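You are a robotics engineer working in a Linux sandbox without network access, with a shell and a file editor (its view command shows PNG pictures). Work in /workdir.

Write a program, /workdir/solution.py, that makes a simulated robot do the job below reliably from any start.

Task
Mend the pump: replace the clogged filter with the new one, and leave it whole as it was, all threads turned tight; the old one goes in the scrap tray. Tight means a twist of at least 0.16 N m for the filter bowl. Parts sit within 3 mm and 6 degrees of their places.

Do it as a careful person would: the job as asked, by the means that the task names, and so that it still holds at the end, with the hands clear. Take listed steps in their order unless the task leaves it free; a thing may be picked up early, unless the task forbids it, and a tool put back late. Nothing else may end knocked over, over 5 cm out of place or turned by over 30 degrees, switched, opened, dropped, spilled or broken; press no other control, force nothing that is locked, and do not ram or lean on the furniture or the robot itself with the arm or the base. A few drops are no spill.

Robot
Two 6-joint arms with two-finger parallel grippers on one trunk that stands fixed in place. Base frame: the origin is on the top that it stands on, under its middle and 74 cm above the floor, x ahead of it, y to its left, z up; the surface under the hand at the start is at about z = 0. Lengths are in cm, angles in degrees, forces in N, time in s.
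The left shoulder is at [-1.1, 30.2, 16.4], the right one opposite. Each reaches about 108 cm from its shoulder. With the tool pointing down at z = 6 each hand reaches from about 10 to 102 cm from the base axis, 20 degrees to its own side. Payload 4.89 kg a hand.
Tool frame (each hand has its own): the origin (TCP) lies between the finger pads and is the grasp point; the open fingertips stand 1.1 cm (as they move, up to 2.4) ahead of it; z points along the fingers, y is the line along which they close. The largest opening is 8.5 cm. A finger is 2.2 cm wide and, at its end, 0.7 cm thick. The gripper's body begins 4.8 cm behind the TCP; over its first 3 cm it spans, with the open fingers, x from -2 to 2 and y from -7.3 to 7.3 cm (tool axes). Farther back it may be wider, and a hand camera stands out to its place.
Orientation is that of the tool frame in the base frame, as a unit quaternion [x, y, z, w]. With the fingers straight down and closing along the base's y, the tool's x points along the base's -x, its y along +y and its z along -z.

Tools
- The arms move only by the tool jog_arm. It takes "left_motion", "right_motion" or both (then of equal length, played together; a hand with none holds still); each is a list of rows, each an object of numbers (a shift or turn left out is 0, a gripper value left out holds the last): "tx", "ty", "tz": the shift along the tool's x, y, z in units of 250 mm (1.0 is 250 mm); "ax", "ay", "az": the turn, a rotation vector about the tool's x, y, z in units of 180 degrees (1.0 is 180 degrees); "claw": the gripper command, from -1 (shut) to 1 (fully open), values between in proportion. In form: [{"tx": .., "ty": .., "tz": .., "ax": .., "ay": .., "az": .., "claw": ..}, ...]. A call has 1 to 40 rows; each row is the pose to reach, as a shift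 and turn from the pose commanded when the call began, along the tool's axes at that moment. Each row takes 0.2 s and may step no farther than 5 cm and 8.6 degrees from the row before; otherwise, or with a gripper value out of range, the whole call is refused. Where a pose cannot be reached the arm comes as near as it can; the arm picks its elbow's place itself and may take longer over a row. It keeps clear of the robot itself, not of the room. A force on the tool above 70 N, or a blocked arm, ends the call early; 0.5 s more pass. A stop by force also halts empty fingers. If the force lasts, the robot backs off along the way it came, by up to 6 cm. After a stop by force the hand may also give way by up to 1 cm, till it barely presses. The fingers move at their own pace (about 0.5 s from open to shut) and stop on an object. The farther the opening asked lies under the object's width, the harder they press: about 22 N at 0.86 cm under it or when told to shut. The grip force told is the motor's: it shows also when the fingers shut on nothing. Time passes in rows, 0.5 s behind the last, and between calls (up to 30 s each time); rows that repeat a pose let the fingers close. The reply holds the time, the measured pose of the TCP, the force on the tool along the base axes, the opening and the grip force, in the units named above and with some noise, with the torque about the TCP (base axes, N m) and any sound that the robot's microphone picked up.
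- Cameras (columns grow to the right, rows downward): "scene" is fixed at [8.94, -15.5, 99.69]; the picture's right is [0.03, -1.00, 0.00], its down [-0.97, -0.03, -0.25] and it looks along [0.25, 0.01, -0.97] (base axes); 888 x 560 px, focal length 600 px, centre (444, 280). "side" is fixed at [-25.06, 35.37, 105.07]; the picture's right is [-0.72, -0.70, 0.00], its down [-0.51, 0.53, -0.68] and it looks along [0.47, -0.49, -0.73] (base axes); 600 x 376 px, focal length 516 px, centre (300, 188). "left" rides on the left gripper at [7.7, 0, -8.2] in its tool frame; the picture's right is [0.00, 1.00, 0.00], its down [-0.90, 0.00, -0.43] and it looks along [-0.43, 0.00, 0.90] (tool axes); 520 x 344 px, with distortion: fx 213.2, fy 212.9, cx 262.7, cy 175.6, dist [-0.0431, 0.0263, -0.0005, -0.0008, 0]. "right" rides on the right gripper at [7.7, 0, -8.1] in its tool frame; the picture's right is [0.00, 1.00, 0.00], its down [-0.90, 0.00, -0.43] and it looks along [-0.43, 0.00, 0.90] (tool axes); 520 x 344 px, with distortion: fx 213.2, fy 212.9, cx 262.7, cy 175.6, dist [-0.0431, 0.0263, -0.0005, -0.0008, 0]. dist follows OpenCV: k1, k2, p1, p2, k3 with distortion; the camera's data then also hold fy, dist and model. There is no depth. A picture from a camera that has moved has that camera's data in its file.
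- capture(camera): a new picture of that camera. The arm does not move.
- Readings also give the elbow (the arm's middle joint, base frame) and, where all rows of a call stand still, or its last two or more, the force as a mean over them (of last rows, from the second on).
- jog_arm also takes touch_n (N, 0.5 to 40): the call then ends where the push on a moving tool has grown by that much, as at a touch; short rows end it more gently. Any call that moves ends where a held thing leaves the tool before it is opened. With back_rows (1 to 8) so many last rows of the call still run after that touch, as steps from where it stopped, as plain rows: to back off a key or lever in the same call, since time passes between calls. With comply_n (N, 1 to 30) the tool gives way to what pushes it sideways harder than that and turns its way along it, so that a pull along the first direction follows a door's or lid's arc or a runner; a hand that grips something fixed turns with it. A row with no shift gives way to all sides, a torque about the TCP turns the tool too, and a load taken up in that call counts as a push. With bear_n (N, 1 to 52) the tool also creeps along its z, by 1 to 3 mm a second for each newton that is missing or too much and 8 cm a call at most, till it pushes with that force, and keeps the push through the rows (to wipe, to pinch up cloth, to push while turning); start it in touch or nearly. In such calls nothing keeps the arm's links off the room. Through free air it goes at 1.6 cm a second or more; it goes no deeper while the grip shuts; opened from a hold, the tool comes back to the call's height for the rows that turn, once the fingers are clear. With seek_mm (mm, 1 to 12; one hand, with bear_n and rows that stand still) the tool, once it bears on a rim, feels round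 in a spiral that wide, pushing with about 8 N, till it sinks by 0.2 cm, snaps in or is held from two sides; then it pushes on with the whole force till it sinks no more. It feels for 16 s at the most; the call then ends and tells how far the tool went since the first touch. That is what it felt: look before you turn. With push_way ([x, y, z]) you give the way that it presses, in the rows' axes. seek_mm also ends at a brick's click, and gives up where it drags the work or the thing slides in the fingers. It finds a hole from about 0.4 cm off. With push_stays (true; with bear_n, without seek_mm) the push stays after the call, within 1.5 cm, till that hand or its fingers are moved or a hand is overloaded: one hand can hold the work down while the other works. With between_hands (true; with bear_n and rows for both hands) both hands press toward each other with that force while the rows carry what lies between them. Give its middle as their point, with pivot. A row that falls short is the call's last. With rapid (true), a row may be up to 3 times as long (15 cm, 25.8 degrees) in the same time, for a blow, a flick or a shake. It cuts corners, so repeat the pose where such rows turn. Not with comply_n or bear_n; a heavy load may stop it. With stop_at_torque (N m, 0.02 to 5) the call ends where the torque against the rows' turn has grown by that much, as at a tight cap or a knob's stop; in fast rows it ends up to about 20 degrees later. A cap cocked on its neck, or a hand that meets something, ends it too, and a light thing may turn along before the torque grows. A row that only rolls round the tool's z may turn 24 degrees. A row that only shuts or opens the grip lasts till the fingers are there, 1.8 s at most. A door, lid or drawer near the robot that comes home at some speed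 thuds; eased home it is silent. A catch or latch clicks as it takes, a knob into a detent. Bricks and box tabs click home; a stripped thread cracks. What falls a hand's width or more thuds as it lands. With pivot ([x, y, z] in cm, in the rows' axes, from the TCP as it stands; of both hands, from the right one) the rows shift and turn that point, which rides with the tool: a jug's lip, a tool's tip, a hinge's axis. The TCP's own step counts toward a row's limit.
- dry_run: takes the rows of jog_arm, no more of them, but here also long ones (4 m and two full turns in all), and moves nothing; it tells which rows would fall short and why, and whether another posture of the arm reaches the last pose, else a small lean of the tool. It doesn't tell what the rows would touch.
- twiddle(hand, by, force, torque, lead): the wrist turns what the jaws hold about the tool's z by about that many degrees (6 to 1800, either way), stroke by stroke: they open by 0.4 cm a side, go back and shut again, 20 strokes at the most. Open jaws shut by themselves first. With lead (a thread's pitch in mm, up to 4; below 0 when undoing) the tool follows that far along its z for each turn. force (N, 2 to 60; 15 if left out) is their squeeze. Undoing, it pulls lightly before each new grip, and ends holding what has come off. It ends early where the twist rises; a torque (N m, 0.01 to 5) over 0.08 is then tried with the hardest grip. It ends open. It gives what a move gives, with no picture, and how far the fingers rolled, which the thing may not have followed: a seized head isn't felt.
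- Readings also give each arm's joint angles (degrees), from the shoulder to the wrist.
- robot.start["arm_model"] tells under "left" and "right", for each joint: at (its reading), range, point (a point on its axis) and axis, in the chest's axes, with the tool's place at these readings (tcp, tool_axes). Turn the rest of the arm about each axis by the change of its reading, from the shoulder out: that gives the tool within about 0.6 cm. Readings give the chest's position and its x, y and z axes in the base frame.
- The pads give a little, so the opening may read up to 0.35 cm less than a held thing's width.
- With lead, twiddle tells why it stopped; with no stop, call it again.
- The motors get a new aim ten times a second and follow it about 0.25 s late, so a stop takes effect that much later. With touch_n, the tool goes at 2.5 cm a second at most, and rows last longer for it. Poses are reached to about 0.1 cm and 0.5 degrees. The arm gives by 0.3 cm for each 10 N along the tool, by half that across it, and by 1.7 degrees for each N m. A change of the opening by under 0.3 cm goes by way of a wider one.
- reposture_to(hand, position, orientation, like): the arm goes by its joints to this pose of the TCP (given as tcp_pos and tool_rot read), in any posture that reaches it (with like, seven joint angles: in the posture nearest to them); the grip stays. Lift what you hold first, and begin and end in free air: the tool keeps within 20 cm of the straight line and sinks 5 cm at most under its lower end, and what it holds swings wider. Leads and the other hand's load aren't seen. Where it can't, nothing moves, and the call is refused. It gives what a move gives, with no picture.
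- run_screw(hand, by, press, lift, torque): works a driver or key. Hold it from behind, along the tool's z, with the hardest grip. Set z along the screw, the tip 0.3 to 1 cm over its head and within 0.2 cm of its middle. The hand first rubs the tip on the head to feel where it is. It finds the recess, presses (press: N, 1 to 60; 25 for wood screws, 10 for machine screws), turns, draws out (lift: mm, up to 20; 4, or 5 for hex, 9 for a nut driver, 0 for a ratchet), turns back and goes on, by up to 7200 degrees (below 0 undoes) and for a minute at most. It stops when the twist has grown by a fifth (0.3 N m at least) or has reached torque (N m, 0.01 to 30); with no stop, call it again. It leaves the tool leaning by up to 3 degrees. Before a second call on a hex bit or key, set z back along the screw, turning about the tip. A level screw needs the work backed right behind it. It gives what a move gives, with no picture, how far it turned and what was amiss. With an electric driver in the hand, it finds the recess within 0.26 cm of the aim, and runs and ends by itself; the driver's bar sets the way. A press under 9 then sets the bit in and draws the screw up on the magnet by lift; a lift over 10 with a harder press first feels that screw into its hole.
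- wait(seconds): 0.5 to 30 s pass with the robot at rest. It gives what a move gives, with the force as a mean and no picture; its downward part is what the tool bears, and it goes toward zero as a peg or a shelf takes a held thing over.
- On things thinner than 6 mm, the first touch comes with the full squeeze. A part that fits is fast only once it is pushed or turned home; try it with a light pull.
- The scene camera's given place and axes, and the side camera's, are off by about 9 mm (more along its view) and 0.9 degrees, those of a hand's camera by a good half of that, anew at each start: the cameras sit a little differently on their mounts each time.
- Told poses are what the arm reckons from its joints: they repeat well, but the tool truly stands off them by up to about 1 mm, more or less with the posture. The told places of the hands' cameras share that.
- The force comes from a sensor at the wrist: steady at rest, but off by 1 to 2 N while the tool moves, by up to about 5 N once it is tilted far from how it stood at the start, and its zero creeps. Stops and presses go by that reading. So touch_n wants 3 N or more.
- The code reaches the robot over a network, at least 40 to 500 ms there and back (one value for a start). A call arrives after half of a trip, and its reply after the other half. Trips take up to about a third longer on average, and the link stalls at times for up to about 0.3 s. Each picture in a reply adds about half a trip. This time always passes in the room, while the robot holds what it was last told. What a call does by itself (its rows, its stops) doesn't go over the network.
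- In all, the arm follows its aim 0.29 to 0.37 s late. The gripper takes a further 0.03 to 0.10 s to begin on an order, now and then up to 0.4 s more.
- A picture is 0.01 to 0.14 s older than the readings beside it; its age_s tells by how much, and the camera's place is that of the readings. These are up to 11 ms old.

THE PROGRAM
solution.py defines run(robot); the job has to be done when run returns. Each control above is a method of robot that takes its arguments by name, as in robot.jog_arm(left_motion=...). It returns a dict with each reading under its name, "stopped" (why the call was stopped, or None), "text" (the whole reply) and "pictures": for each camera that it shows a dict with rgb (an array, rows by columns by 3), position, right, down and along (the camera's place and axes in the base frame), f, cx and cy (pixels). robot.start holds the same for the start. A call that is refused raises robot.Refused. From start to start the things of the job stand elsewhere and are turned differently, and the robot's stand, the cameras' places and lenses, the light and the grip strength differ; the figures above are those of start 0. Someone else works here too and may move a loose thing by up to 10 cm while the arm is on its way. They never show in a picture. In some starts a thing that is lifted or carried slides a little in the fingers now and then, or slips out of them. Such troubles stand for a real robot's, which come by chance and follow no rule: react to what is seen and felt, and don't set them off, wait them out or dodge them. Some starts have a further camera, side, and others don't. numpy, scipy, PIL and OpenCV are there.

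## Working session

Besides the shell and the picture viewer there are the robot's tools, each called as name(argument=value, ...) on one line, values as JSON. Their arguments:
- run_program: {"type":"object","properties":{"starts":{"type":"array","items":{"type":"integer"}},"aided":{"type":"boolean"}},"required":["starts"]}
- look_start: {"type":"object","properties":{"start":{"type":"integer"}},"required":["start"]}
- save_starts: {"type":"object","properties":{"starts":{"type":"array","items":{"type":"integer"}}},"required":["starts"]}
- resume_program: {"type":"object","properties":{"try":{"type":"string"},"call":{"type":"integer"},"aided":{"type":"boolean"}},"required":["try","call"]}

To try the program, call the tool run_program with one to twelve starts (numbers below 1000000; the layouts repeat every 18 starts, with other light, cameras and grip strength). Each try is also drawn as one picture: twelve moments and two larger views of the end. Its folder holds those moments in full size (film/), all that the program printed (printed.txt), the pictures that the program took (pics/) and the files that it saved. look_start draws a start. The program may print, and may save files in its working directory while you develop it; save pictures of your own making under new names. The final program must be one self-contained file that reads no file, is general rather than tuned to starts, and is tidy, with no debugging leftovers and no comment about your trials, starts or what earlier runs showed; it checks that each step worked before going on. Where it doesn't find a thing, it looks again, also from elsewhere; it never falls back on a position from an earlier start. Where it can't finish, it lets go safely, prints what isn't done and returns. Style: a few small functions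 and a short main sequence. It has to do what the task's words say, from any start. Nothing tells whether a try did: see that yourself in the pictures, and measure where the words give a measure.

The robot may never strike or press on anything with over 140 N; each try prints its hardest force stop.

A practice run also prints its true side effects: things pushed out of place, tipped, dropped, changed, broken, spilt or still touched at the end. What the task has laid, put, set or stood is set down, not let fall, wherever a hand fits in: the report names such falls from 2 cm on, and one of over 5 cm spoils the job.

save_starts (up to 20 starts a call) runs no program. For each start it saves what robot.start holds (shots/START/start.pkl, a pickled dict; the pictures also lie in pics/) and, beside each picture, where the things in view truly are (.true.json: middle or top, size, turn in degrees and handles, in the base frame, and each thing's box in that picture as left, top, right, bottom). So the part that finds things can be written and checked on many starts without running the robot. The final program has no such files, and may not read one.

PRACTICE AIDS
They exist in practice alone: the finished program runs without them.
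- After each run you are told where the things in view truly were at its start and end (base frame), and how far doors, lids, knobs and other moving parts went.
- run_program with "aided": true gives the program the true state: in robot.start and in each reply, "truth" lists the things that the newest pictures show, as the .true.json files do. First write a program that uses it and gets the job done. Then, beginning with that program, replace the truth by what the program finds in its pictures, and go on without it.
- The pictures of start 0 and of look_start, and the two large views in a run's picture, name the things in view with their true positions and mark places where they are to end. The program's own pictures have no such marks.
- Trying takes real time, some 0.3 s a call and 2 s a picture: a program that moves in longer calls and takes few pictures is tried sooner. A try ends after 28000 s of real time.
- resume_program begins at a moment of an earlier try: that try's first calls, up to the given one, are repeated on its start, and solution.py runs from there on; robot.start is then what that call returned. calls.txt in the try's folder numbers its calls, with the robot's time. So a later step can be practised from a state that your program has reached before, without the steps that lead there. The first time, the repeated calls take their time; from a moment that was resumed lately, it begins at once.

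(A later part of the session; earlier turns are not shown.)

View /workdir/my/sheet0.png

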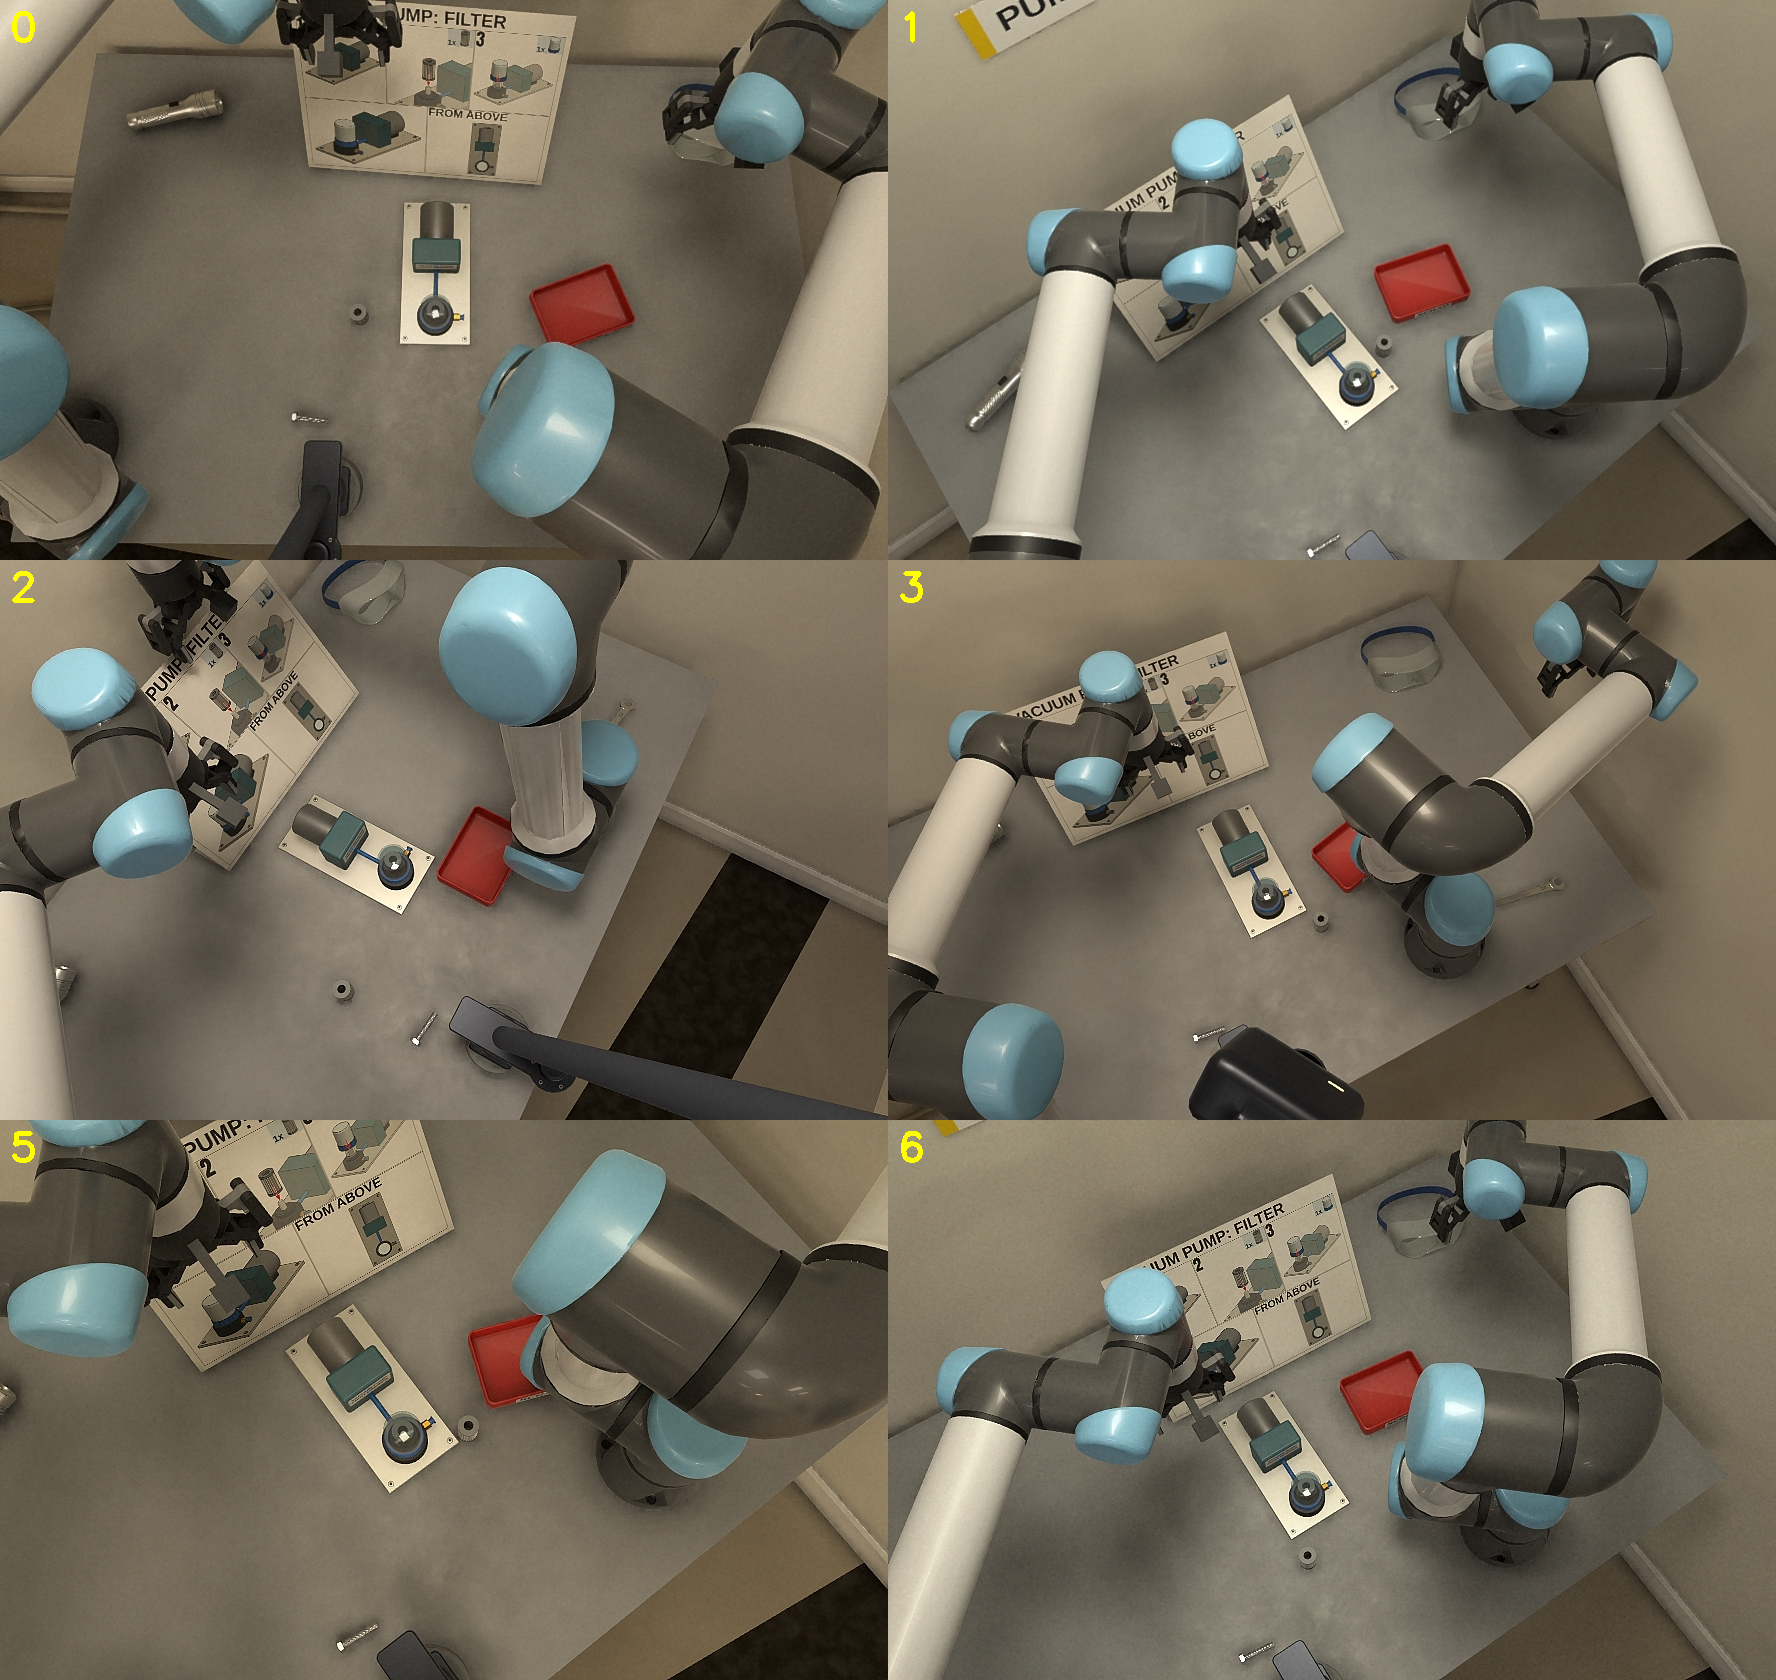

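View /workdir/my/sheet1.png

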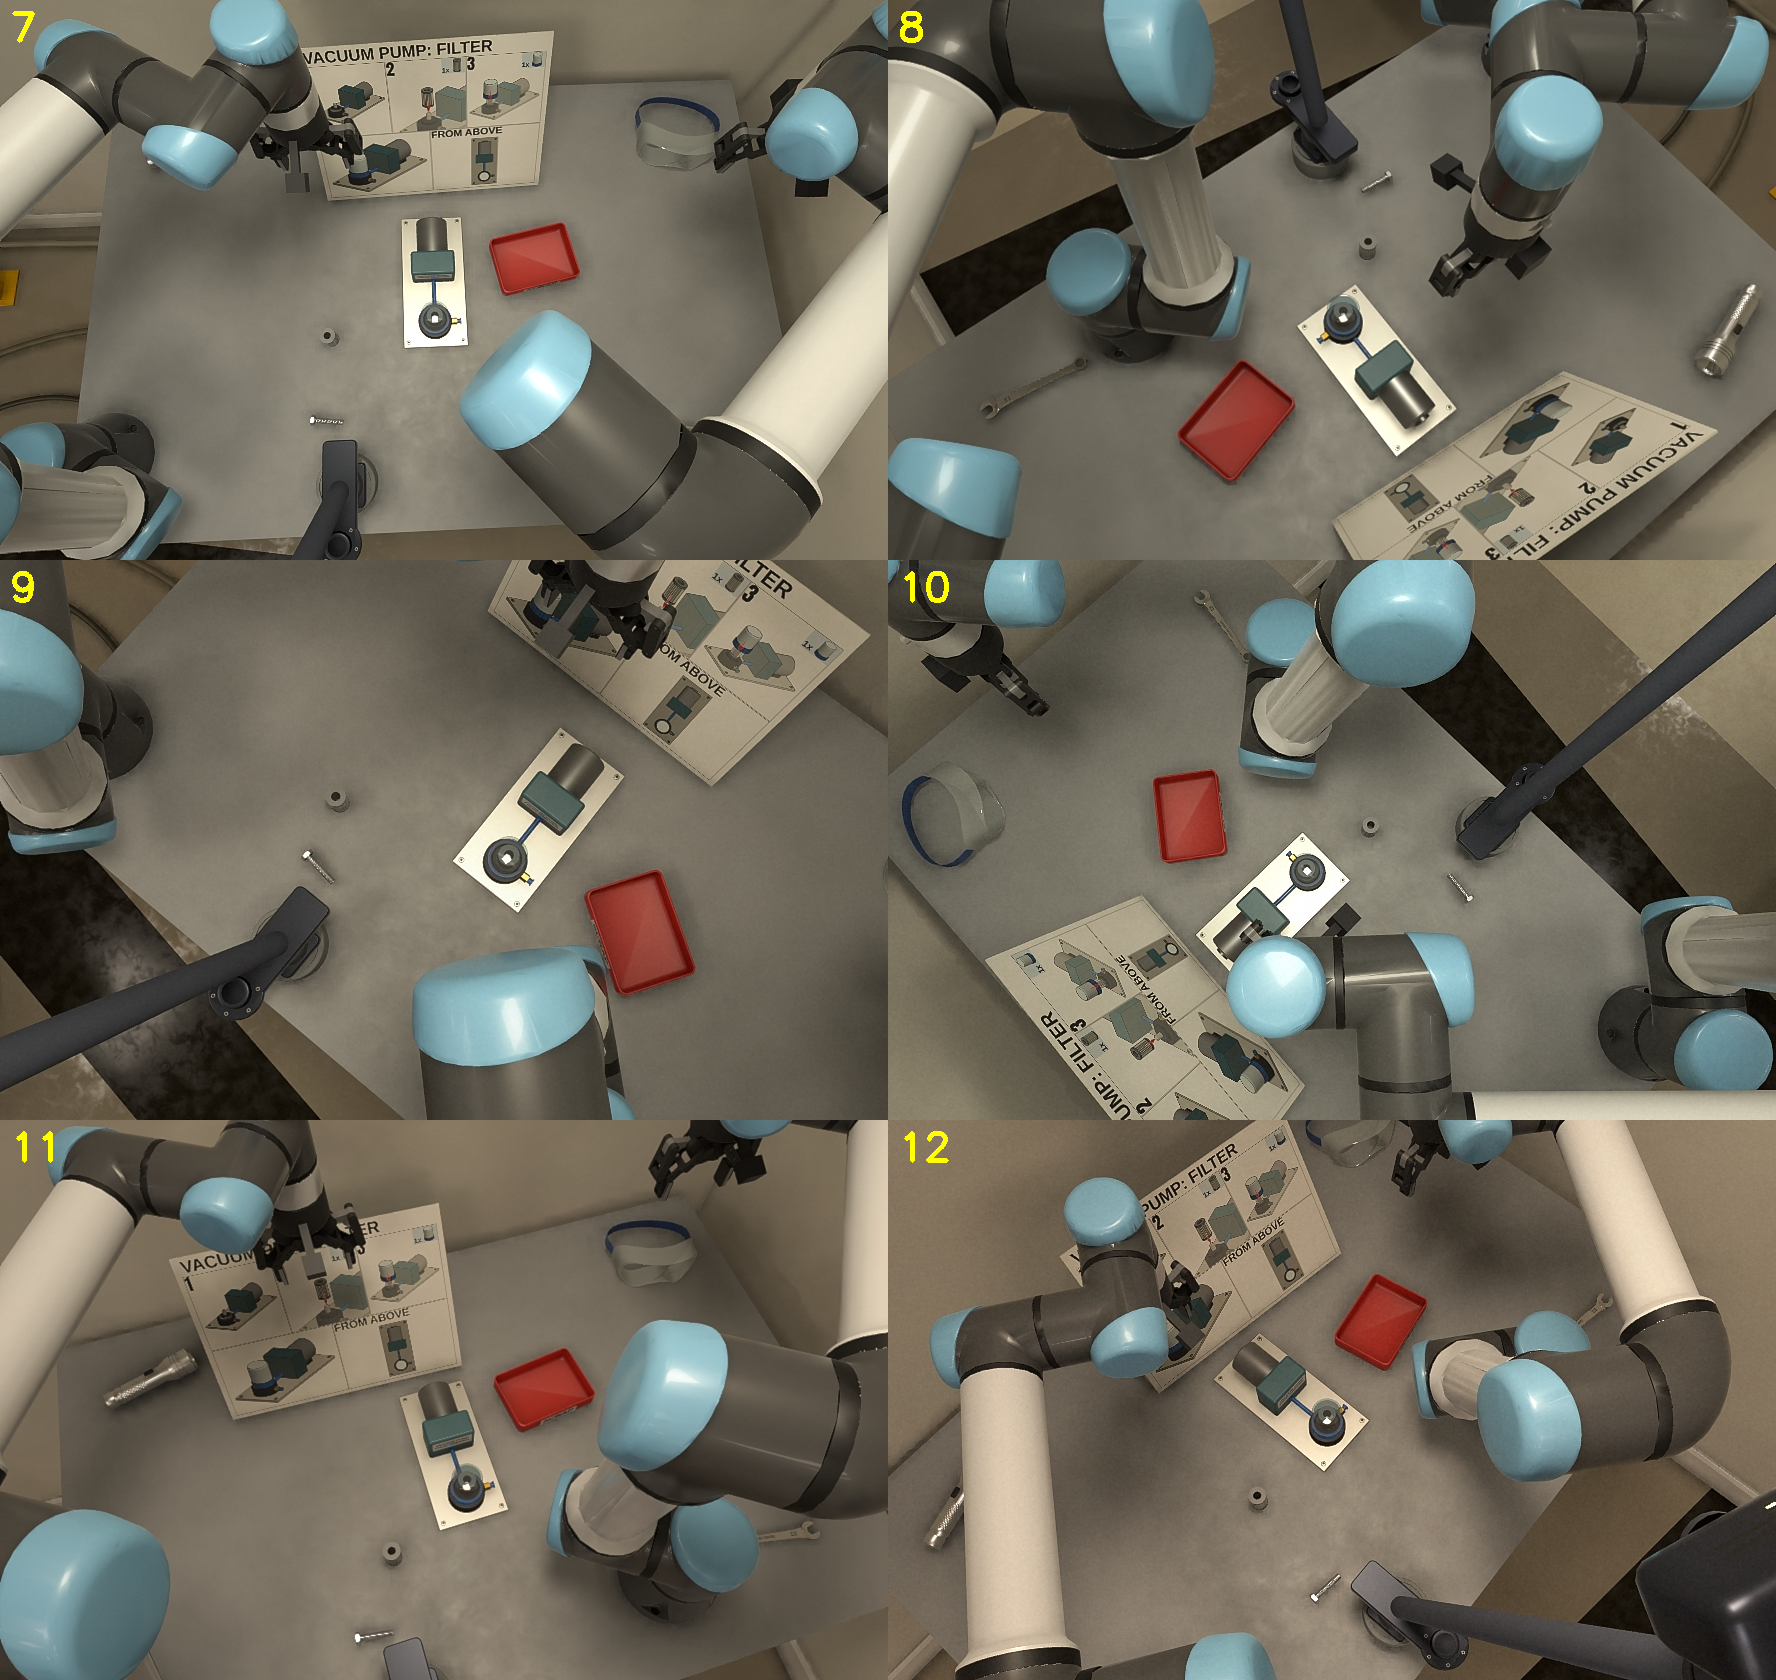

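View /workdir/my/sheet2.png

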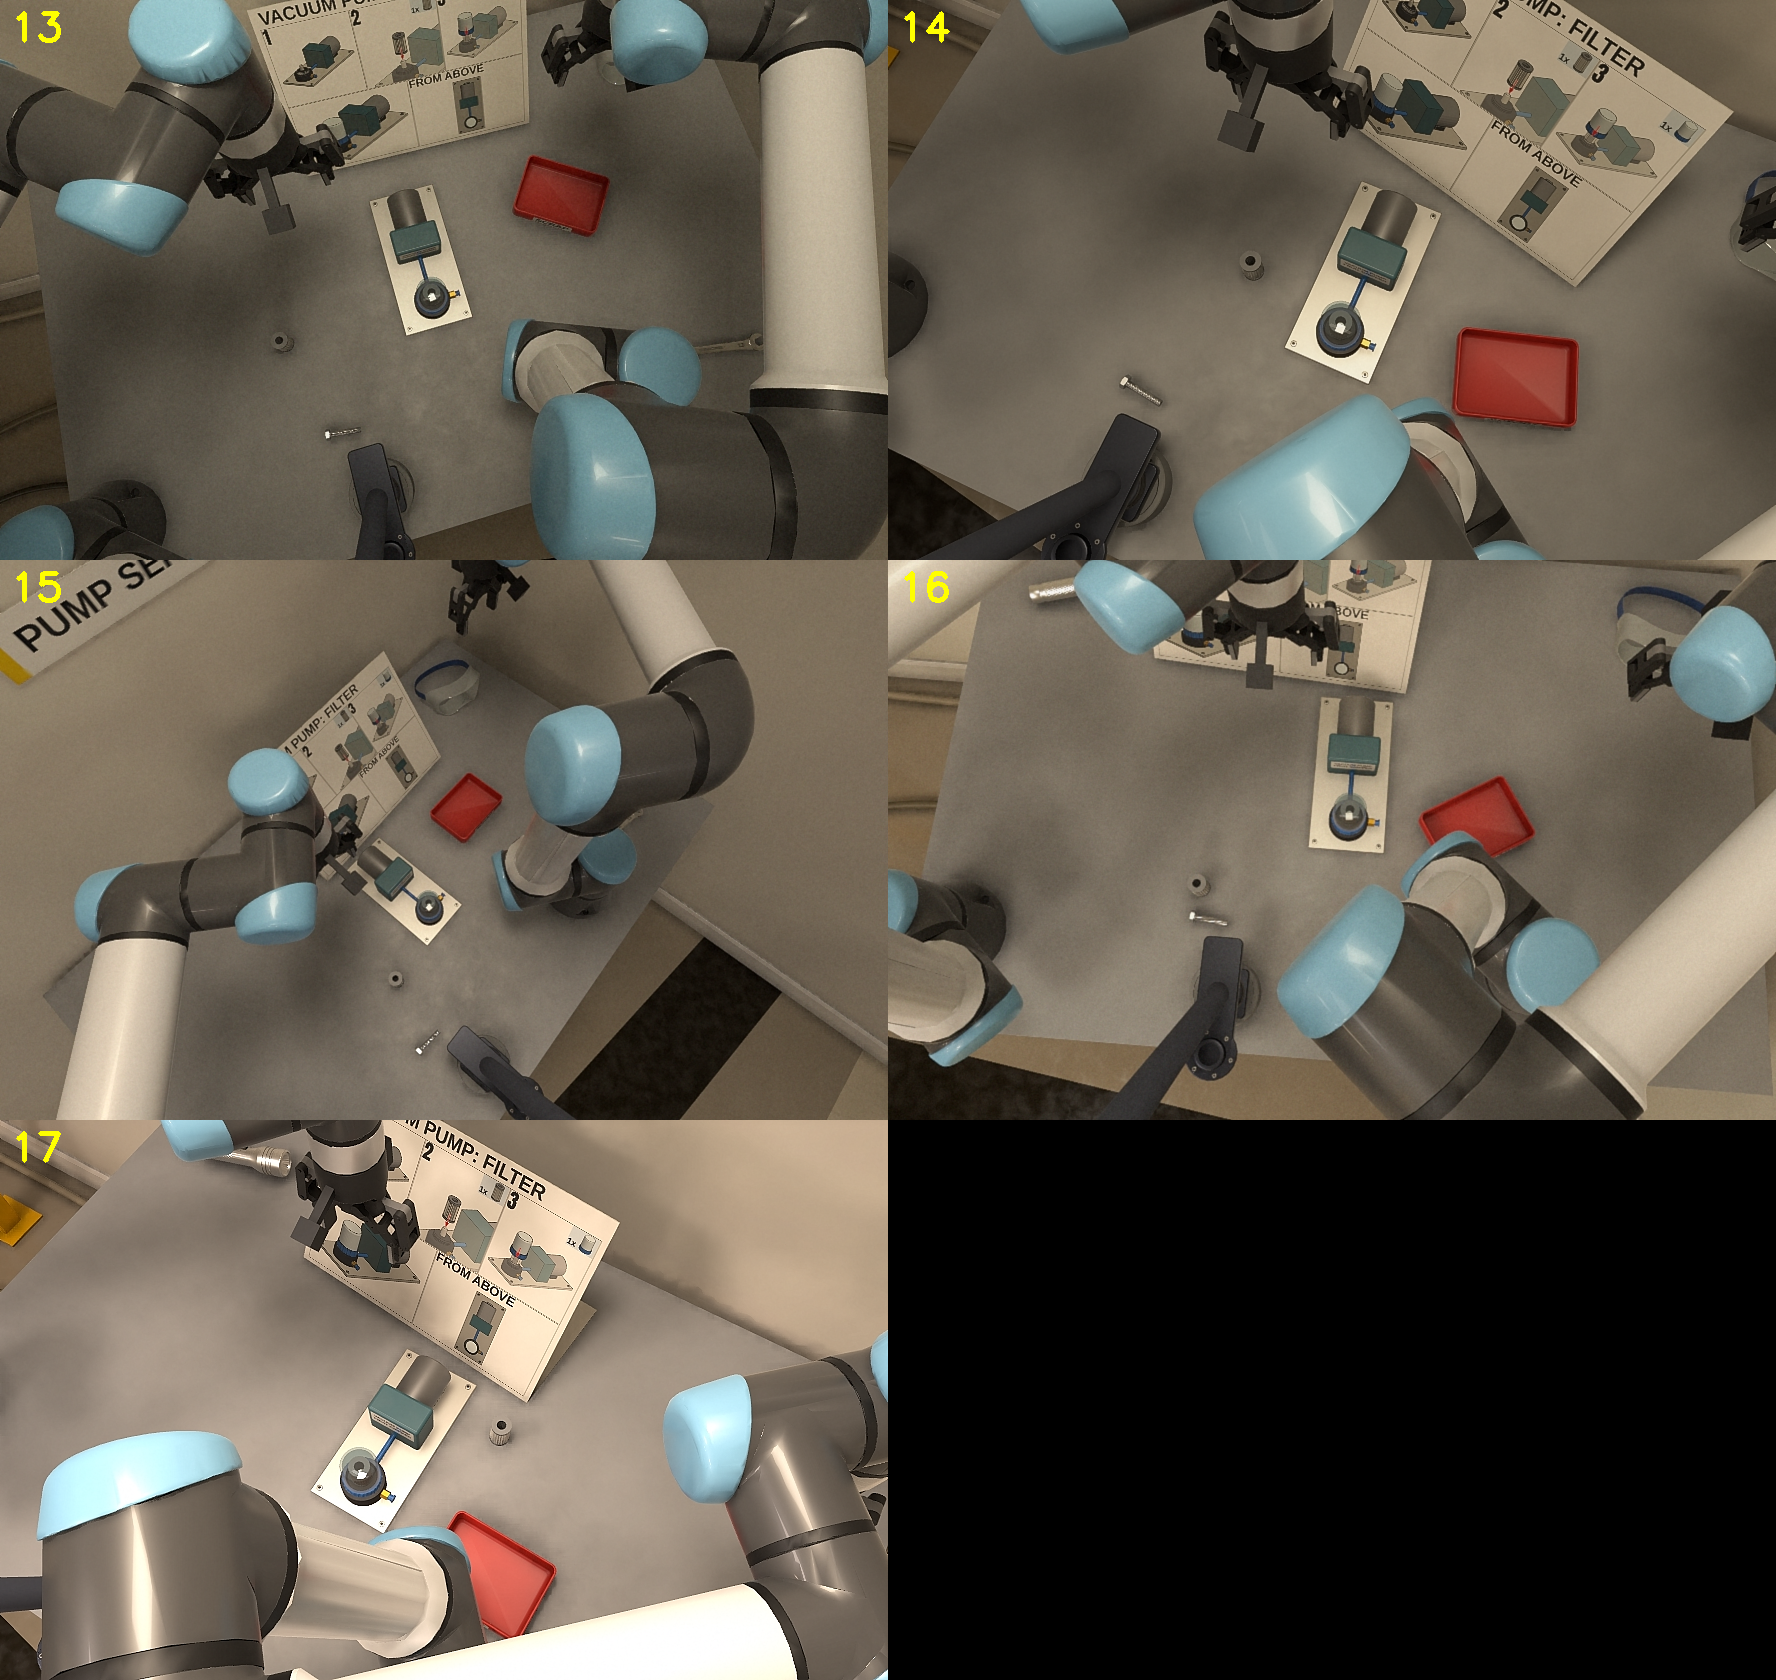

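```bash
cd /workdir; cat > lib.py <<'E'
import numpy as np
from scipy.spatial.transform import Rotation as Rot

def down(yaw=0.0):
    return Rot.from_euler('z', yaw, degrees=True) * Rot.from_quat([0, 1, 0, 0])

class Arm:
    def __init__(s, robot, hand):
        s.r, s.h, s.last = robot, hand, robot.start
    def __getitem__(s, k):
        return np.array(s.last[f'{s.h}_{k}'], float)
    @property
    def pos(s): return s['tcp_pos']
    @property
    def rot(s): return Rot.from_quat(s['tool_rot'])
    def rows(s, pos, rot=None, claw=None, step=4.0, turn=8.0, hold=0):
        rot = s.rot if rot is None else rot
        d = s.rot.inv().apply(np.array(pos, float) - s.pos)
        w = (s.rot.inv() * rot).as_rotvec(degrees=True)
        n = int(max(1, np.ceil(np.linalg.norm(d) / step), np.ceil(np.linalg.norm(w) / turn)))
        out = []
        for i in list(range(1, n + 1)) + [n] * hold:
            r = dict(zip(('tx', 'ty', 'tz', 'ax', 'ay', 'az'), map(float, np.r_[d / 25, w / 180] * i / n)))
            if claw is not None: r['claw'] = claw
            out.append(r)
        return out
    def jog(s, rows, **kw):
        s.last = s.r.jog_arm(**{s.h + '_motion': rows}, **kw)
        return s.last
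    def move(s, pos, rot=None, claw=None, step=4.0, turn=8.0, hold=0, **kw):
        return s.jog(s.rows(pos, rot, claw, step, turn, hold), **kw)
    def grip(s, w):
        return s.jog([{'claw': float(np.clip(w / 8.5 * 2 - 1, -1, 1))}])
    def show(s, tag=''):
        t = [l for l in s.last['text'].split('\n') if not l.startswith(('chest', 'left' if s.h == 'right' else 'right'))]
        print('--', tag, '|', ' ; '.join(t), '| pics', list(s.last.get('pictures', {})))
        for th in s.last.get('truth', []) or []:
            if 'filter' in th['name']: print('      T', th['name'], th.get('centre'), th.get('yaw'), th.get('tilt'), th.get('foot_top_z'))
E
cat > solution.py <<'E'
import sys, os
print(os.getcwd(), os.listdir('.'))
sys.path.insert(0, '/workdir')
from lib import *
def run(robot):
    L = Arm(robot, 'left')
    print(robot.start.get('truth'))
    L.move([40, -4, 34], down(0)); L.show('a')
    L.move([27.5, -16, 25], down(0)); L.show('b')
    L.move([27.5, -16, 14], down(0)); L.show('c')
    L.move([22, -16, 12], down(0)); L.show('d')
    L.move([27.6, -3.3, 14], down(0)); L.show('e')
    L.move([27.6, -3.3, 7], down(0)); L.show('f')
    L.move([27.6, -3.3, 20], down(0)); L.show('g')
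    L.move([36, -14, 25], Rot.from_euler('y', -35, degrees=True) * down(0)); L.show('h')
    r = robot.capture(camera='left'); print(r.keys(), r['text'])
E
```

```text
(no output)
```

run_program(starts=[0], aided=true)

```text
start 0: the program ran to its end; ended at 12 s after 9 calls; force stops 0; side effects: none; picture: runs/002_start0/film.png
truly, at the start (base frame, cm): new filter middle [27.6, -3.3, 2.2], turned -149.0 degrees; filter bowl middle [27.5, -16.0, 6.2], turned -90.0 degrees; clogged filter middle [27.5, -16.0, 6.1], turned -90.0 degrees; pump scrap top [29.5, -40.7, 0.4], turned -69.0 degrees; leaflet middle [63.1, -14.3, 13.3], turned -94.0 degrees; safety goggles middle [64.5, -66.0, 3.7], turned -100.0 degrees; scrap tray middle [29.5, -40.7, 1.6], turned -69.0 degrees
truly, at the end (base frame, cm): new filter middle [27.6, -3.3, 2.2], turned -149.0 degrees; filter bowl middle [27.5, -16.0, 6.2], turned -90.0 degrees; clogged filter middle [27.5, -16.0, 6.1], turned -90.0 degrees; pump scrap top [29.5, -40.7, 0.4], turned -69.0 degrees; safety goggles middle [64.5, -66.0, 3.7], turned -100.0 degrees; leaflet middle [63.1, -14.3, 13.3], turned -94.0 degrees; scrap tray middle [29.5, -40.7, 1.6], turned -69.0 degrees; bolt middle [10.5, 4.0, 0.9], turned -98.0 degrees
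3, 2.2] -149.0 0 [0.0, 4.4]
      T filter bowl [27.5, -16.0, 6.2] -90.0 0 [3.0, 9.3]
      T clogged filter [27.5, -16.0, 6.1] -90.0 0 [3.9, 8.3]
-- e | time_s: 7.4 ; left_tcp_pos: [27.65, -3.23, 14.07] ; left_tool_rot: [0.001, 1.0, -0.001, 0.0] ; left_force: [-0.1, -0.5, -0.1] ; left_wrist_torque: [0.07, -0.03, -0.03] ; left_opening: 8.53 ; left_finger_force: 0.0 ; left_joint angles: [48.9, 6.5, 0.0, 114.8, 121.3, 89.9, 48.8] ; left_elbow: [8.61, 37.9, 58.59] ; left joints allow a turn about the tool's z of: [220.0, -120.0] | pics []
      T new filter [27.6, -3.3, 2.2] -149.0 0 [0.0, 4.4]
      T filter bowl [27.5, -16.0, 6.2] -90.0 0 [3.0, 9.3]
      T clogged filter [27.5, -16.0, 6.1] -90.0 0 [3.9, 8.3]
-- f | time_s: 8.5 ; left_tcp_pos: [27.57, -3.3, 7.0] ; left_tool_rot: [0.001, 1.0, 0.004, -0.003] ; left_force: [-0.1, -0.3, 0.0] ; left_wrist_torque: [0.05, 0.0, 0.01] ; left_opening: 8.53 ; left_finger_force: 0.1 ; left_joint angles: [49.1, 13.2, 0.0, 119.3, 132.0, 90.1, 49.0] ; left_elbow: [11.81, 34.21, 57.82] ; left joints allow a turn about the tool's z of: [220.0, -120.0] | pics []
      T new filter [27.6, -3.3, 2.2] -149.0 0 [0.0, 4.4]
      T filter bowl [27.5, -16.0, 6.2] -90.0 0 [3.0, 9.3]
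      T clogged filter [27.5, -16.0, 6.1] -90.0 0 [3.9, 8.3]
-- g | time_s: 10.0 ; left_tcp_pos: [27.6, -3.25, 19.98] ; left_tool_rot: [0.001, 1.0, -0.001, 0.001] ; left_force: [0.1, -0.4, -1.2] ; left_wrist_torque: [0.07, 0.03, -0.01] ; left_opening: 8.53 ; left_finger_force: 0.1 ; left_joint angles: [49.0, 2.6, 0.0, 109.5, 112.2, 90.0, 48.9] ; left_elbow: [6.7, 40.11, 58.88] ; left joints allow a turn about the tool's z of: [220.0, -120.0] | pics []
      T new filter [27.6, -3.3, 2.2] -149.0 0 [0.0, 4.4]
      T filter bowl [27.5, -16.0, 6.2] -90.0 0 [3.0, 9.3]
      T clogged filter [27.5, -16.0, 6.1] -90.0 0 [3.9, 8.3]
-- h | time_s: 11.6 ; left_tcp_pos: [36.05, -13.98, 25.02] ; left_tool_rot: [-0.004, 0.954, 0.0, 0.299] ; left_force: [0.0, 2.7, -1.3] ; left_wrist_torque: [-0.27, -0.13, -0.26] ; left_opening: 8.53 ; left_finger_force: 0.2 ; left_joint angles: [60.5, 15.5, 0.0, 98.0, 132.3, 119.8, 56.0] ; left_elbow: [11.0, 31.71, 57.4] ; left joints allow a turn about the tool's z of: [230.0, -120.0] | pics []
      T new filter [27.6, -3.3, 2.2] -149.0 0 [0.0, 4.4]
      T filter bowl [27.5, -16.0, 6.2] -90.0 0 [3.0, 9.3]
      T clogged filter [27.5, -16.0, 6.1] -90.0 0 [3.9, 8.3]
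dict_keys(['stopped', 'text', 'taken', 'truth', 'pictures']) taken
```

```bash
cd /workdir; ls -R runs/002_start0; head -c 2500 runs/002_start0/printed.txt; cat runs/002_start0/calls.txt | cut -c1-200
cat > solution.py <<'E'
import sys, os
sys.path.insert(0, '/workdir')
from lib import *
def run(robot):
    L = Arm(robot, 'left')
    cap = lambda c='left': robot.capture(camera=c)
    L.move([40, -4, 34], down(0))
    L.move([27.5, -16, 25], down(0), hold=1); cap()
    L.move([27.5, -16, 14], down(0), hold=1); cap()
    L.move([22, -16, 13], down(0), hold=1); cap()
    L.move([27.6, -3.3, 14], down(0), hold=1); cap()
    L.move([27.6, -3.3, 7], down(0), hold=1); cap()
    L.move([27.6, -3.3, 20], down(0))
    L.move([42, -14, 25], Rot.from_euler('y', -30, degrees=True) * down(0), hold=1); cap()
    L.move([20, -16, 16], Rot.from_euler('y', -35, degrees=True) * down(0), hold=1); cap()
    L.move([27.5, -16, 25], down(0), hold=1)
    L.move([27.5, -16, 25], down(-90), hold=1); cap()
    L.move([27.5, -9, 11], down(-90), hold=1); cap()
E
```

```text
runs/002_start0:
calls.txt
film
film.png
pics
printed.txt
solution.py

runs/002_start0/film:
00_0s.png
01_0s.png
02_6s.png
03_6s.png
04_6s.png
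05_6s.png
06_12s.png
07_12s.png
08_12s.png
09_12s.png
10_12s.png
11_12s.png

runs/002_start0/pics:
000_left.json
000_left.png
000_right.json
000_right.png
000_scene.json
000_scene.png
000_side.json
000_side.png
011_left.json
011_left.png
/workdir/runs/002_start0 ['.link', 'solution.py', 'printed.txt', 'pics']
[{'name': 'new filter', 'centre': [27.6, -3.3, 2.2], 'size': [2.8, 2.8, 4.4], 'yaw': -149.0, 'tilt': 0, 'foot_top_z': [0.0, 4.4]}, {'name': 'filter bowl', 'centre': [27.5, -16.0, 6.2], 'size': [5.3, 5.2, 6.3], 'yaw': -90.0, 'tilt': 0, 'foot_top_z': [3.0, 9.3]}, {'name': 'clogged filter', 'centre': [27.5, -16.0, 6.1], 'size': [2.8, 2.8, 4.4], 'yaw': -90.0, 'tilt': 0, 'foot_top_z': [3.9, 8.3]}, {'name': 'pump scrap', 'top': [29.5, -40.7, 0.4], 'size': [14.4, 10.4], 'yaw': -69.0}, {'name': 'leaflet', 'centre': [63.1, -14.3, 13.3], 'size': [42.0, 19.3, 26.5], 'yaw': -94.0, 'tilt': 0, 'foot_top_z': [0.0, 26.5]}, {'name': 'safety goggles', 'centre': [64.5, -66.0, 3.7], 'size': [16.4, 15.9, 7.6], 'yaw': -100.0, 'tilt': 1, 'foot_top_z': [-0.1, 7.6]}, {'name': 'scrap tray', 'centre': [29.5, -40.7, 1.6], 'size': [15.0, 11.0, 3.2], 'yaw': -69.0, 'tilt': 0, 'foot_top_z': [0.0, 3.2]}]
-- a | time_s: 1.7 ; left_tcp_pos: [39.95, -4.01, 34.09] ; left_tool_rot: [0.001, 1.0, -0.001, 0.002] ; left_force: [0.3, -0.5, -0.3] ; left_wrist_torque: [0.1, 0.06, -0.02] ; left_opening: 8.53 ; left_finger_force: 0.1 ; left_joint angles: [40.0, 8.5, 0.0, 81.7, 90.5, 90.1, 40.0] ; left_elbow: [10.4, 37.4, 58.4] ; left joints allow a turn about the tool's z of: [210.0, -130.0] | pics []
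      T new filter [27.6, -3.3, 2.2] -149.0 0 [0.0, 4.4]
      T filter bowl [27.5, -16.0, 6.2] -90.0 0 [3.0, 9.3]
      T clogged filter [27.5, -16.0, 6.1] -90.0 0 [3.9, 8.3]
-- b | time_s: 3.6 ; left_tcp_pos: [27.54, -15.97, 24.97] ; left_tool_rot: [0.001, 1.0, 0.001, -0.002] ; left_force: [0.2, -0.1, -0.3] ; left_wrist_torque: [0.02, 0.04, 0.0] ; left_opening: 8.53 ; left_finger_force: 0.1 ; left_joint angles: [57.1, 16.5, 0.0, 85.2, 101.5, 89.9, 57.0] ; left_elbow: [12.01, 31.5, 57.11] ; left joints allow a turn about the tool's z of: [230.0, -110.0] | pics []
      T new filter [27.6, -3.3, 2.2] -149.0 0 [0.0, 4.4]
      T filter bowl [27.5, -16.0, 6.2] -90.0 0 [3.0, 9.3]
      T clogged filter [27.5, -16.0, 6.1] -90.0 0 [3.9, 8.3]
-- c | time_s: 4.9 ; left_tcp_pos: [27.46, -16.04, 14.0] ; left_tool_rot: [-0.003, 1.0, -0.001, 0.0] ; left_force: [0.6, -0.4, -0.3] ; left_wrist_torque: [0.07, 0.07, -0.02] ; left_opening: 8.53 ; left_finger_force: 0.0 ; left_joint angles: [57.2, 21.3, 0.0, 95.7, 117.1, 90.0, 57.6] ; left_elbow: [13.8, 28.62, 55.99] ; left joints allow a turn about the tool's z of: [230.0, -110.0] | pics []
      T n1 1.7 s jog_arm
2 3.6 s jog_arm
3 4.9 s jog_arm
4 5.9 s jog_arm
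5 7.4 s jog_arm
6 8.5 s jog_arm
7 10.0 s jog_arm
8 11.6 s jog_arm
9 11.7 s capture
```

run_program(starts=[0], aided=true)

```text
start 0: the program ran to its end; ended at 22 s after 21 calls; force stops 0; side effects: none; picture: runs/003_start0/film.png
truly, at the start (base frame, cm): new filter middle [27.6, -3.3, 2.2], turned -149.0 degrees; filter bowl middle [27.5, -16.0, 6.2], turned -90.0 degrees; clogged filter middle [27.5, -16.0, 6.1], turned -90.0 degrees; pump scrap top [29.5, -40.7, 0.4], turned -69.0 degrees; leaflet middle [63.1, -14.3, 13.3], turned -94.0 degrees; safety goggles middle [64.5, -66.0, 3.7], turned -100.0 degrees; scrap tray middle [29.5, -40.7, 1.6], turned -69.0 degrees
truly, at the end (base frame, cm): new filter middle [27.6, -3.3, 2.2], turned -149.0 degrees; filter bowl middle [27.5, -16.0, 6.2], turned -90.0 degrees; clogged filter middle [27.5, -16.0, 6.1], turned -90.0 degrees; pump scrap top [29.5, -40.7, 0.4], turned -69.0 degrees; bolt middle [10.5, 4.0, 0.9], turned -98.0 degrees; safety goggles middle [64.5, -66.0, 3.7], turned -100.0 degrees; scrap tray middle [29.5, -40.7, 1.6], turned -69.0 degrees; leaflet middle [63.1, -14.3, 13.3], turned -94.0 degrees
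```

```bash
cd /workdir; ls runs/003_start0/pics; cat > sheet.py <<'E'
import cv2,sys,glob,numpy as np,os
# usage: sheet.py out cols scale files...
out,cols,sc=sys.argv[1],int(sys.argv[2]),float(sys.argv[3])
ims=[]
for f in sys.argv[4:]:
    im=cv2.imread(f); im=cv2.resize(im,(int(520*sc),int(344*sc)),interpolation=cv2.INTER_CUBIC if im.shape[1]<520*sc else cv2.INTER_AREA)
    p=f.split('/'); cv2.putText(im,(p[-3][:3]+' ' if len(p)>2 else '')+p[-1][:-4],(4,14),0,0.5,(0,255,255),1); ims.append(im)
while len(ims)%cols: ims.append(np.zeros_like(ims[0]))
cv2.imwrite(out,np.vstack([np.hstack(ims[i:i+cols]) for i in range(0,len(ims),cols)]))
E
python3 sheet.py my/a.png 3 1.25 $(ls runs/003_start0/pics/*left.png | tail -n +2)
```

```text
000_left.json
000_left.png
000_right.json
000_right.png
000_scene.json
000_scene.png
000_side.json
000_side.png
003_left.json
003_left.png
006_left.json
006_left.png
008_left.json
008_left.png
010_left.json
010_left.png
012_left.json
012_left.png
016_left.json
016_left.png
018_left.json
018_left.png
022_left.json
022_left.png
025_left.json
025_left.png
```

View /workdir/my/a.png

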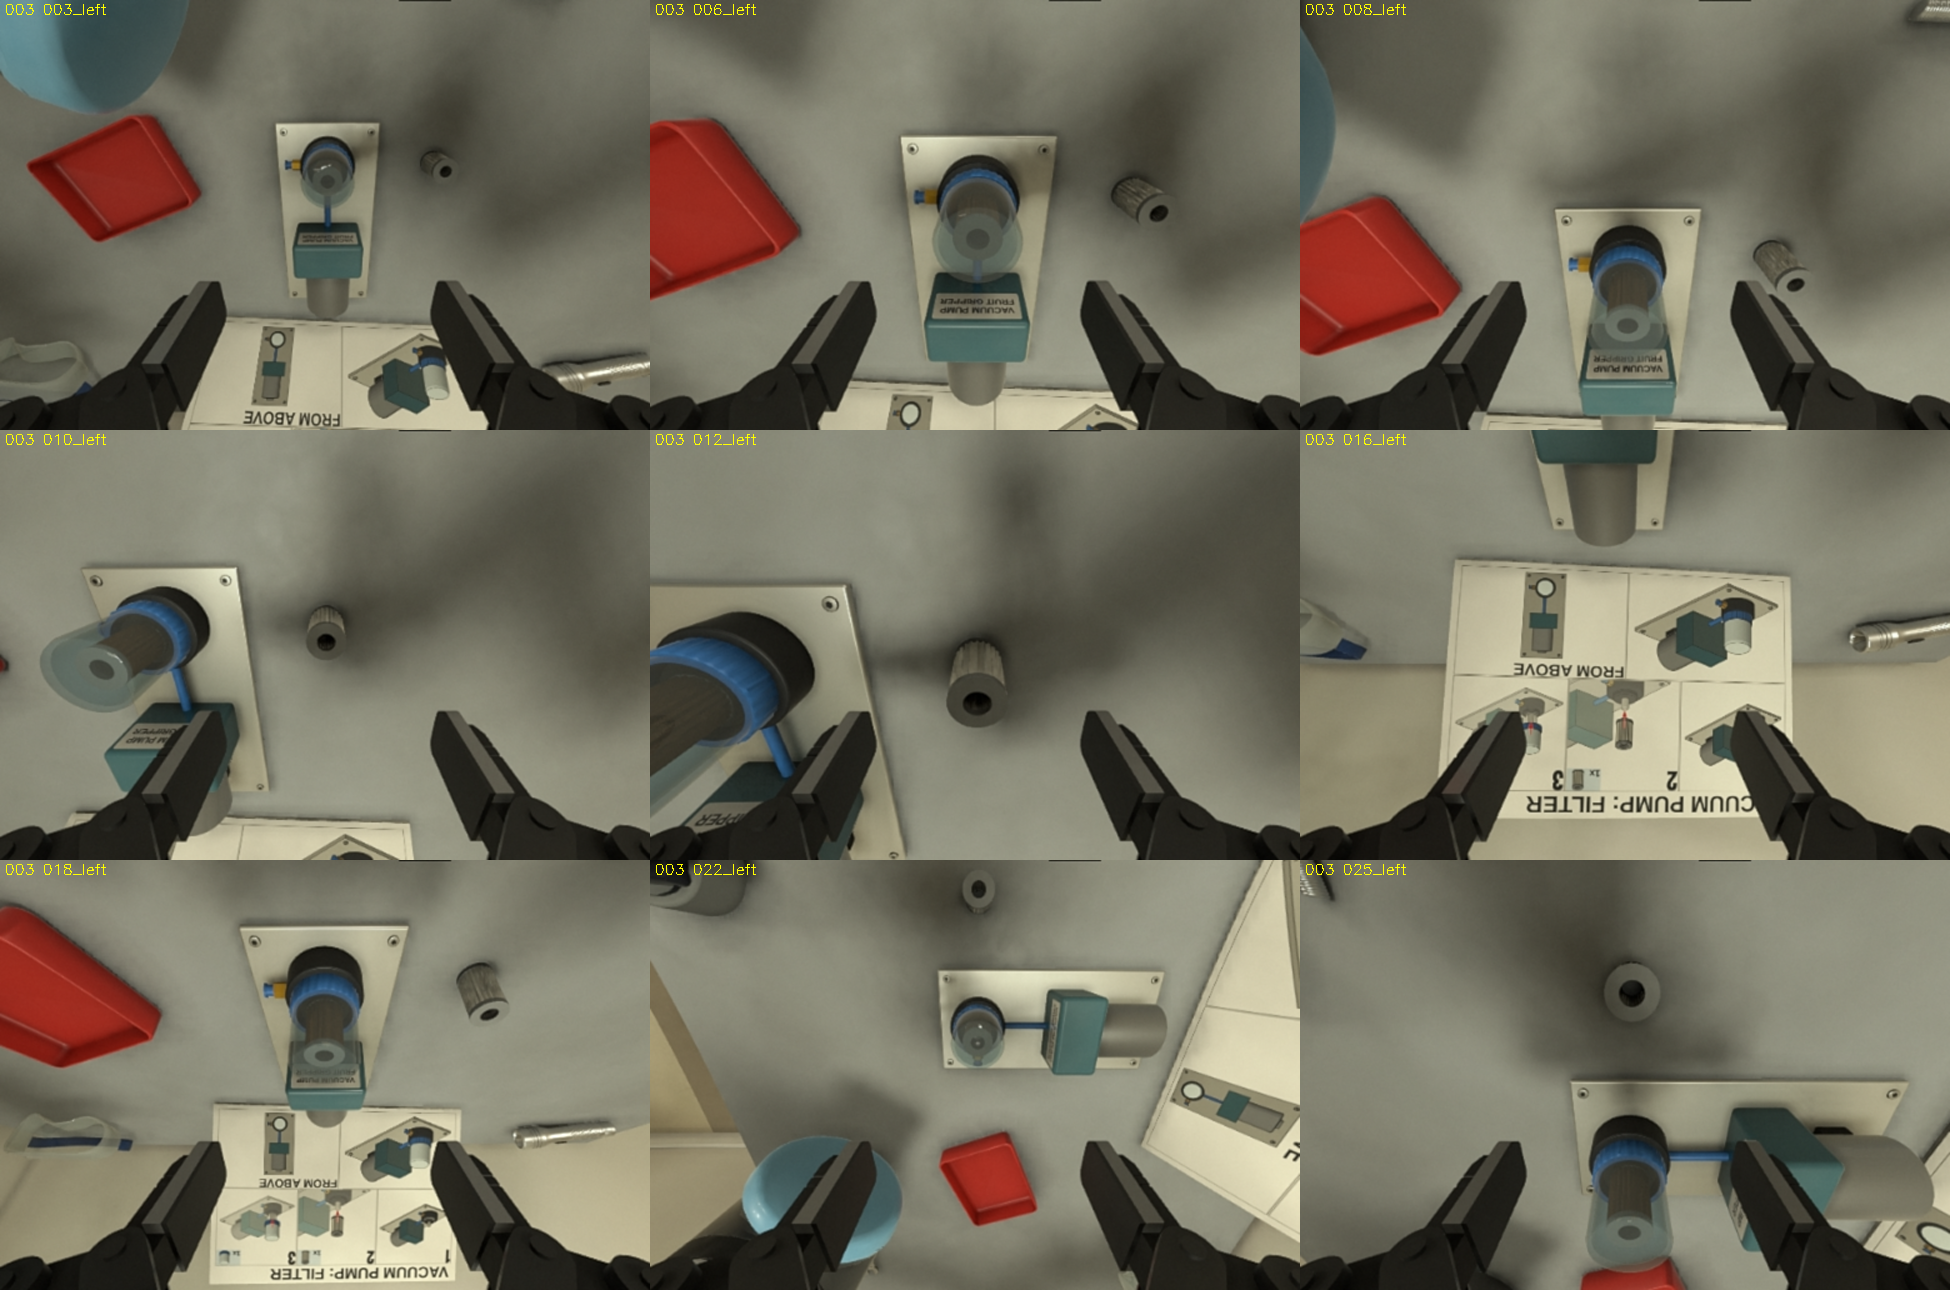

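```bash
cd /workdir; python3 -c "
import cv2,numpy as np
P='runs/003_start0/pics/'
def c(f,x,y,w=130,s=5,fl=False):
    im=cv2.imread(P+f+'_left.png')[y:y+w,x:x+w]; im=cv2.resize(im,(650,650),interpolation=cv2.INTER_CUBIC)
    return im[::-1,::-1] if fl else im
cv2.imwrite('my/a.png',np.vstack([np.hstack([c('006_left'[:3],198,112),c('018',195,55),c('010',30,110,140)]),np.hstack([c('012',197,130),c('016',215,185,90,fl=True),c('025',200,190,140)])]))
"
```

```text
(no output)
```

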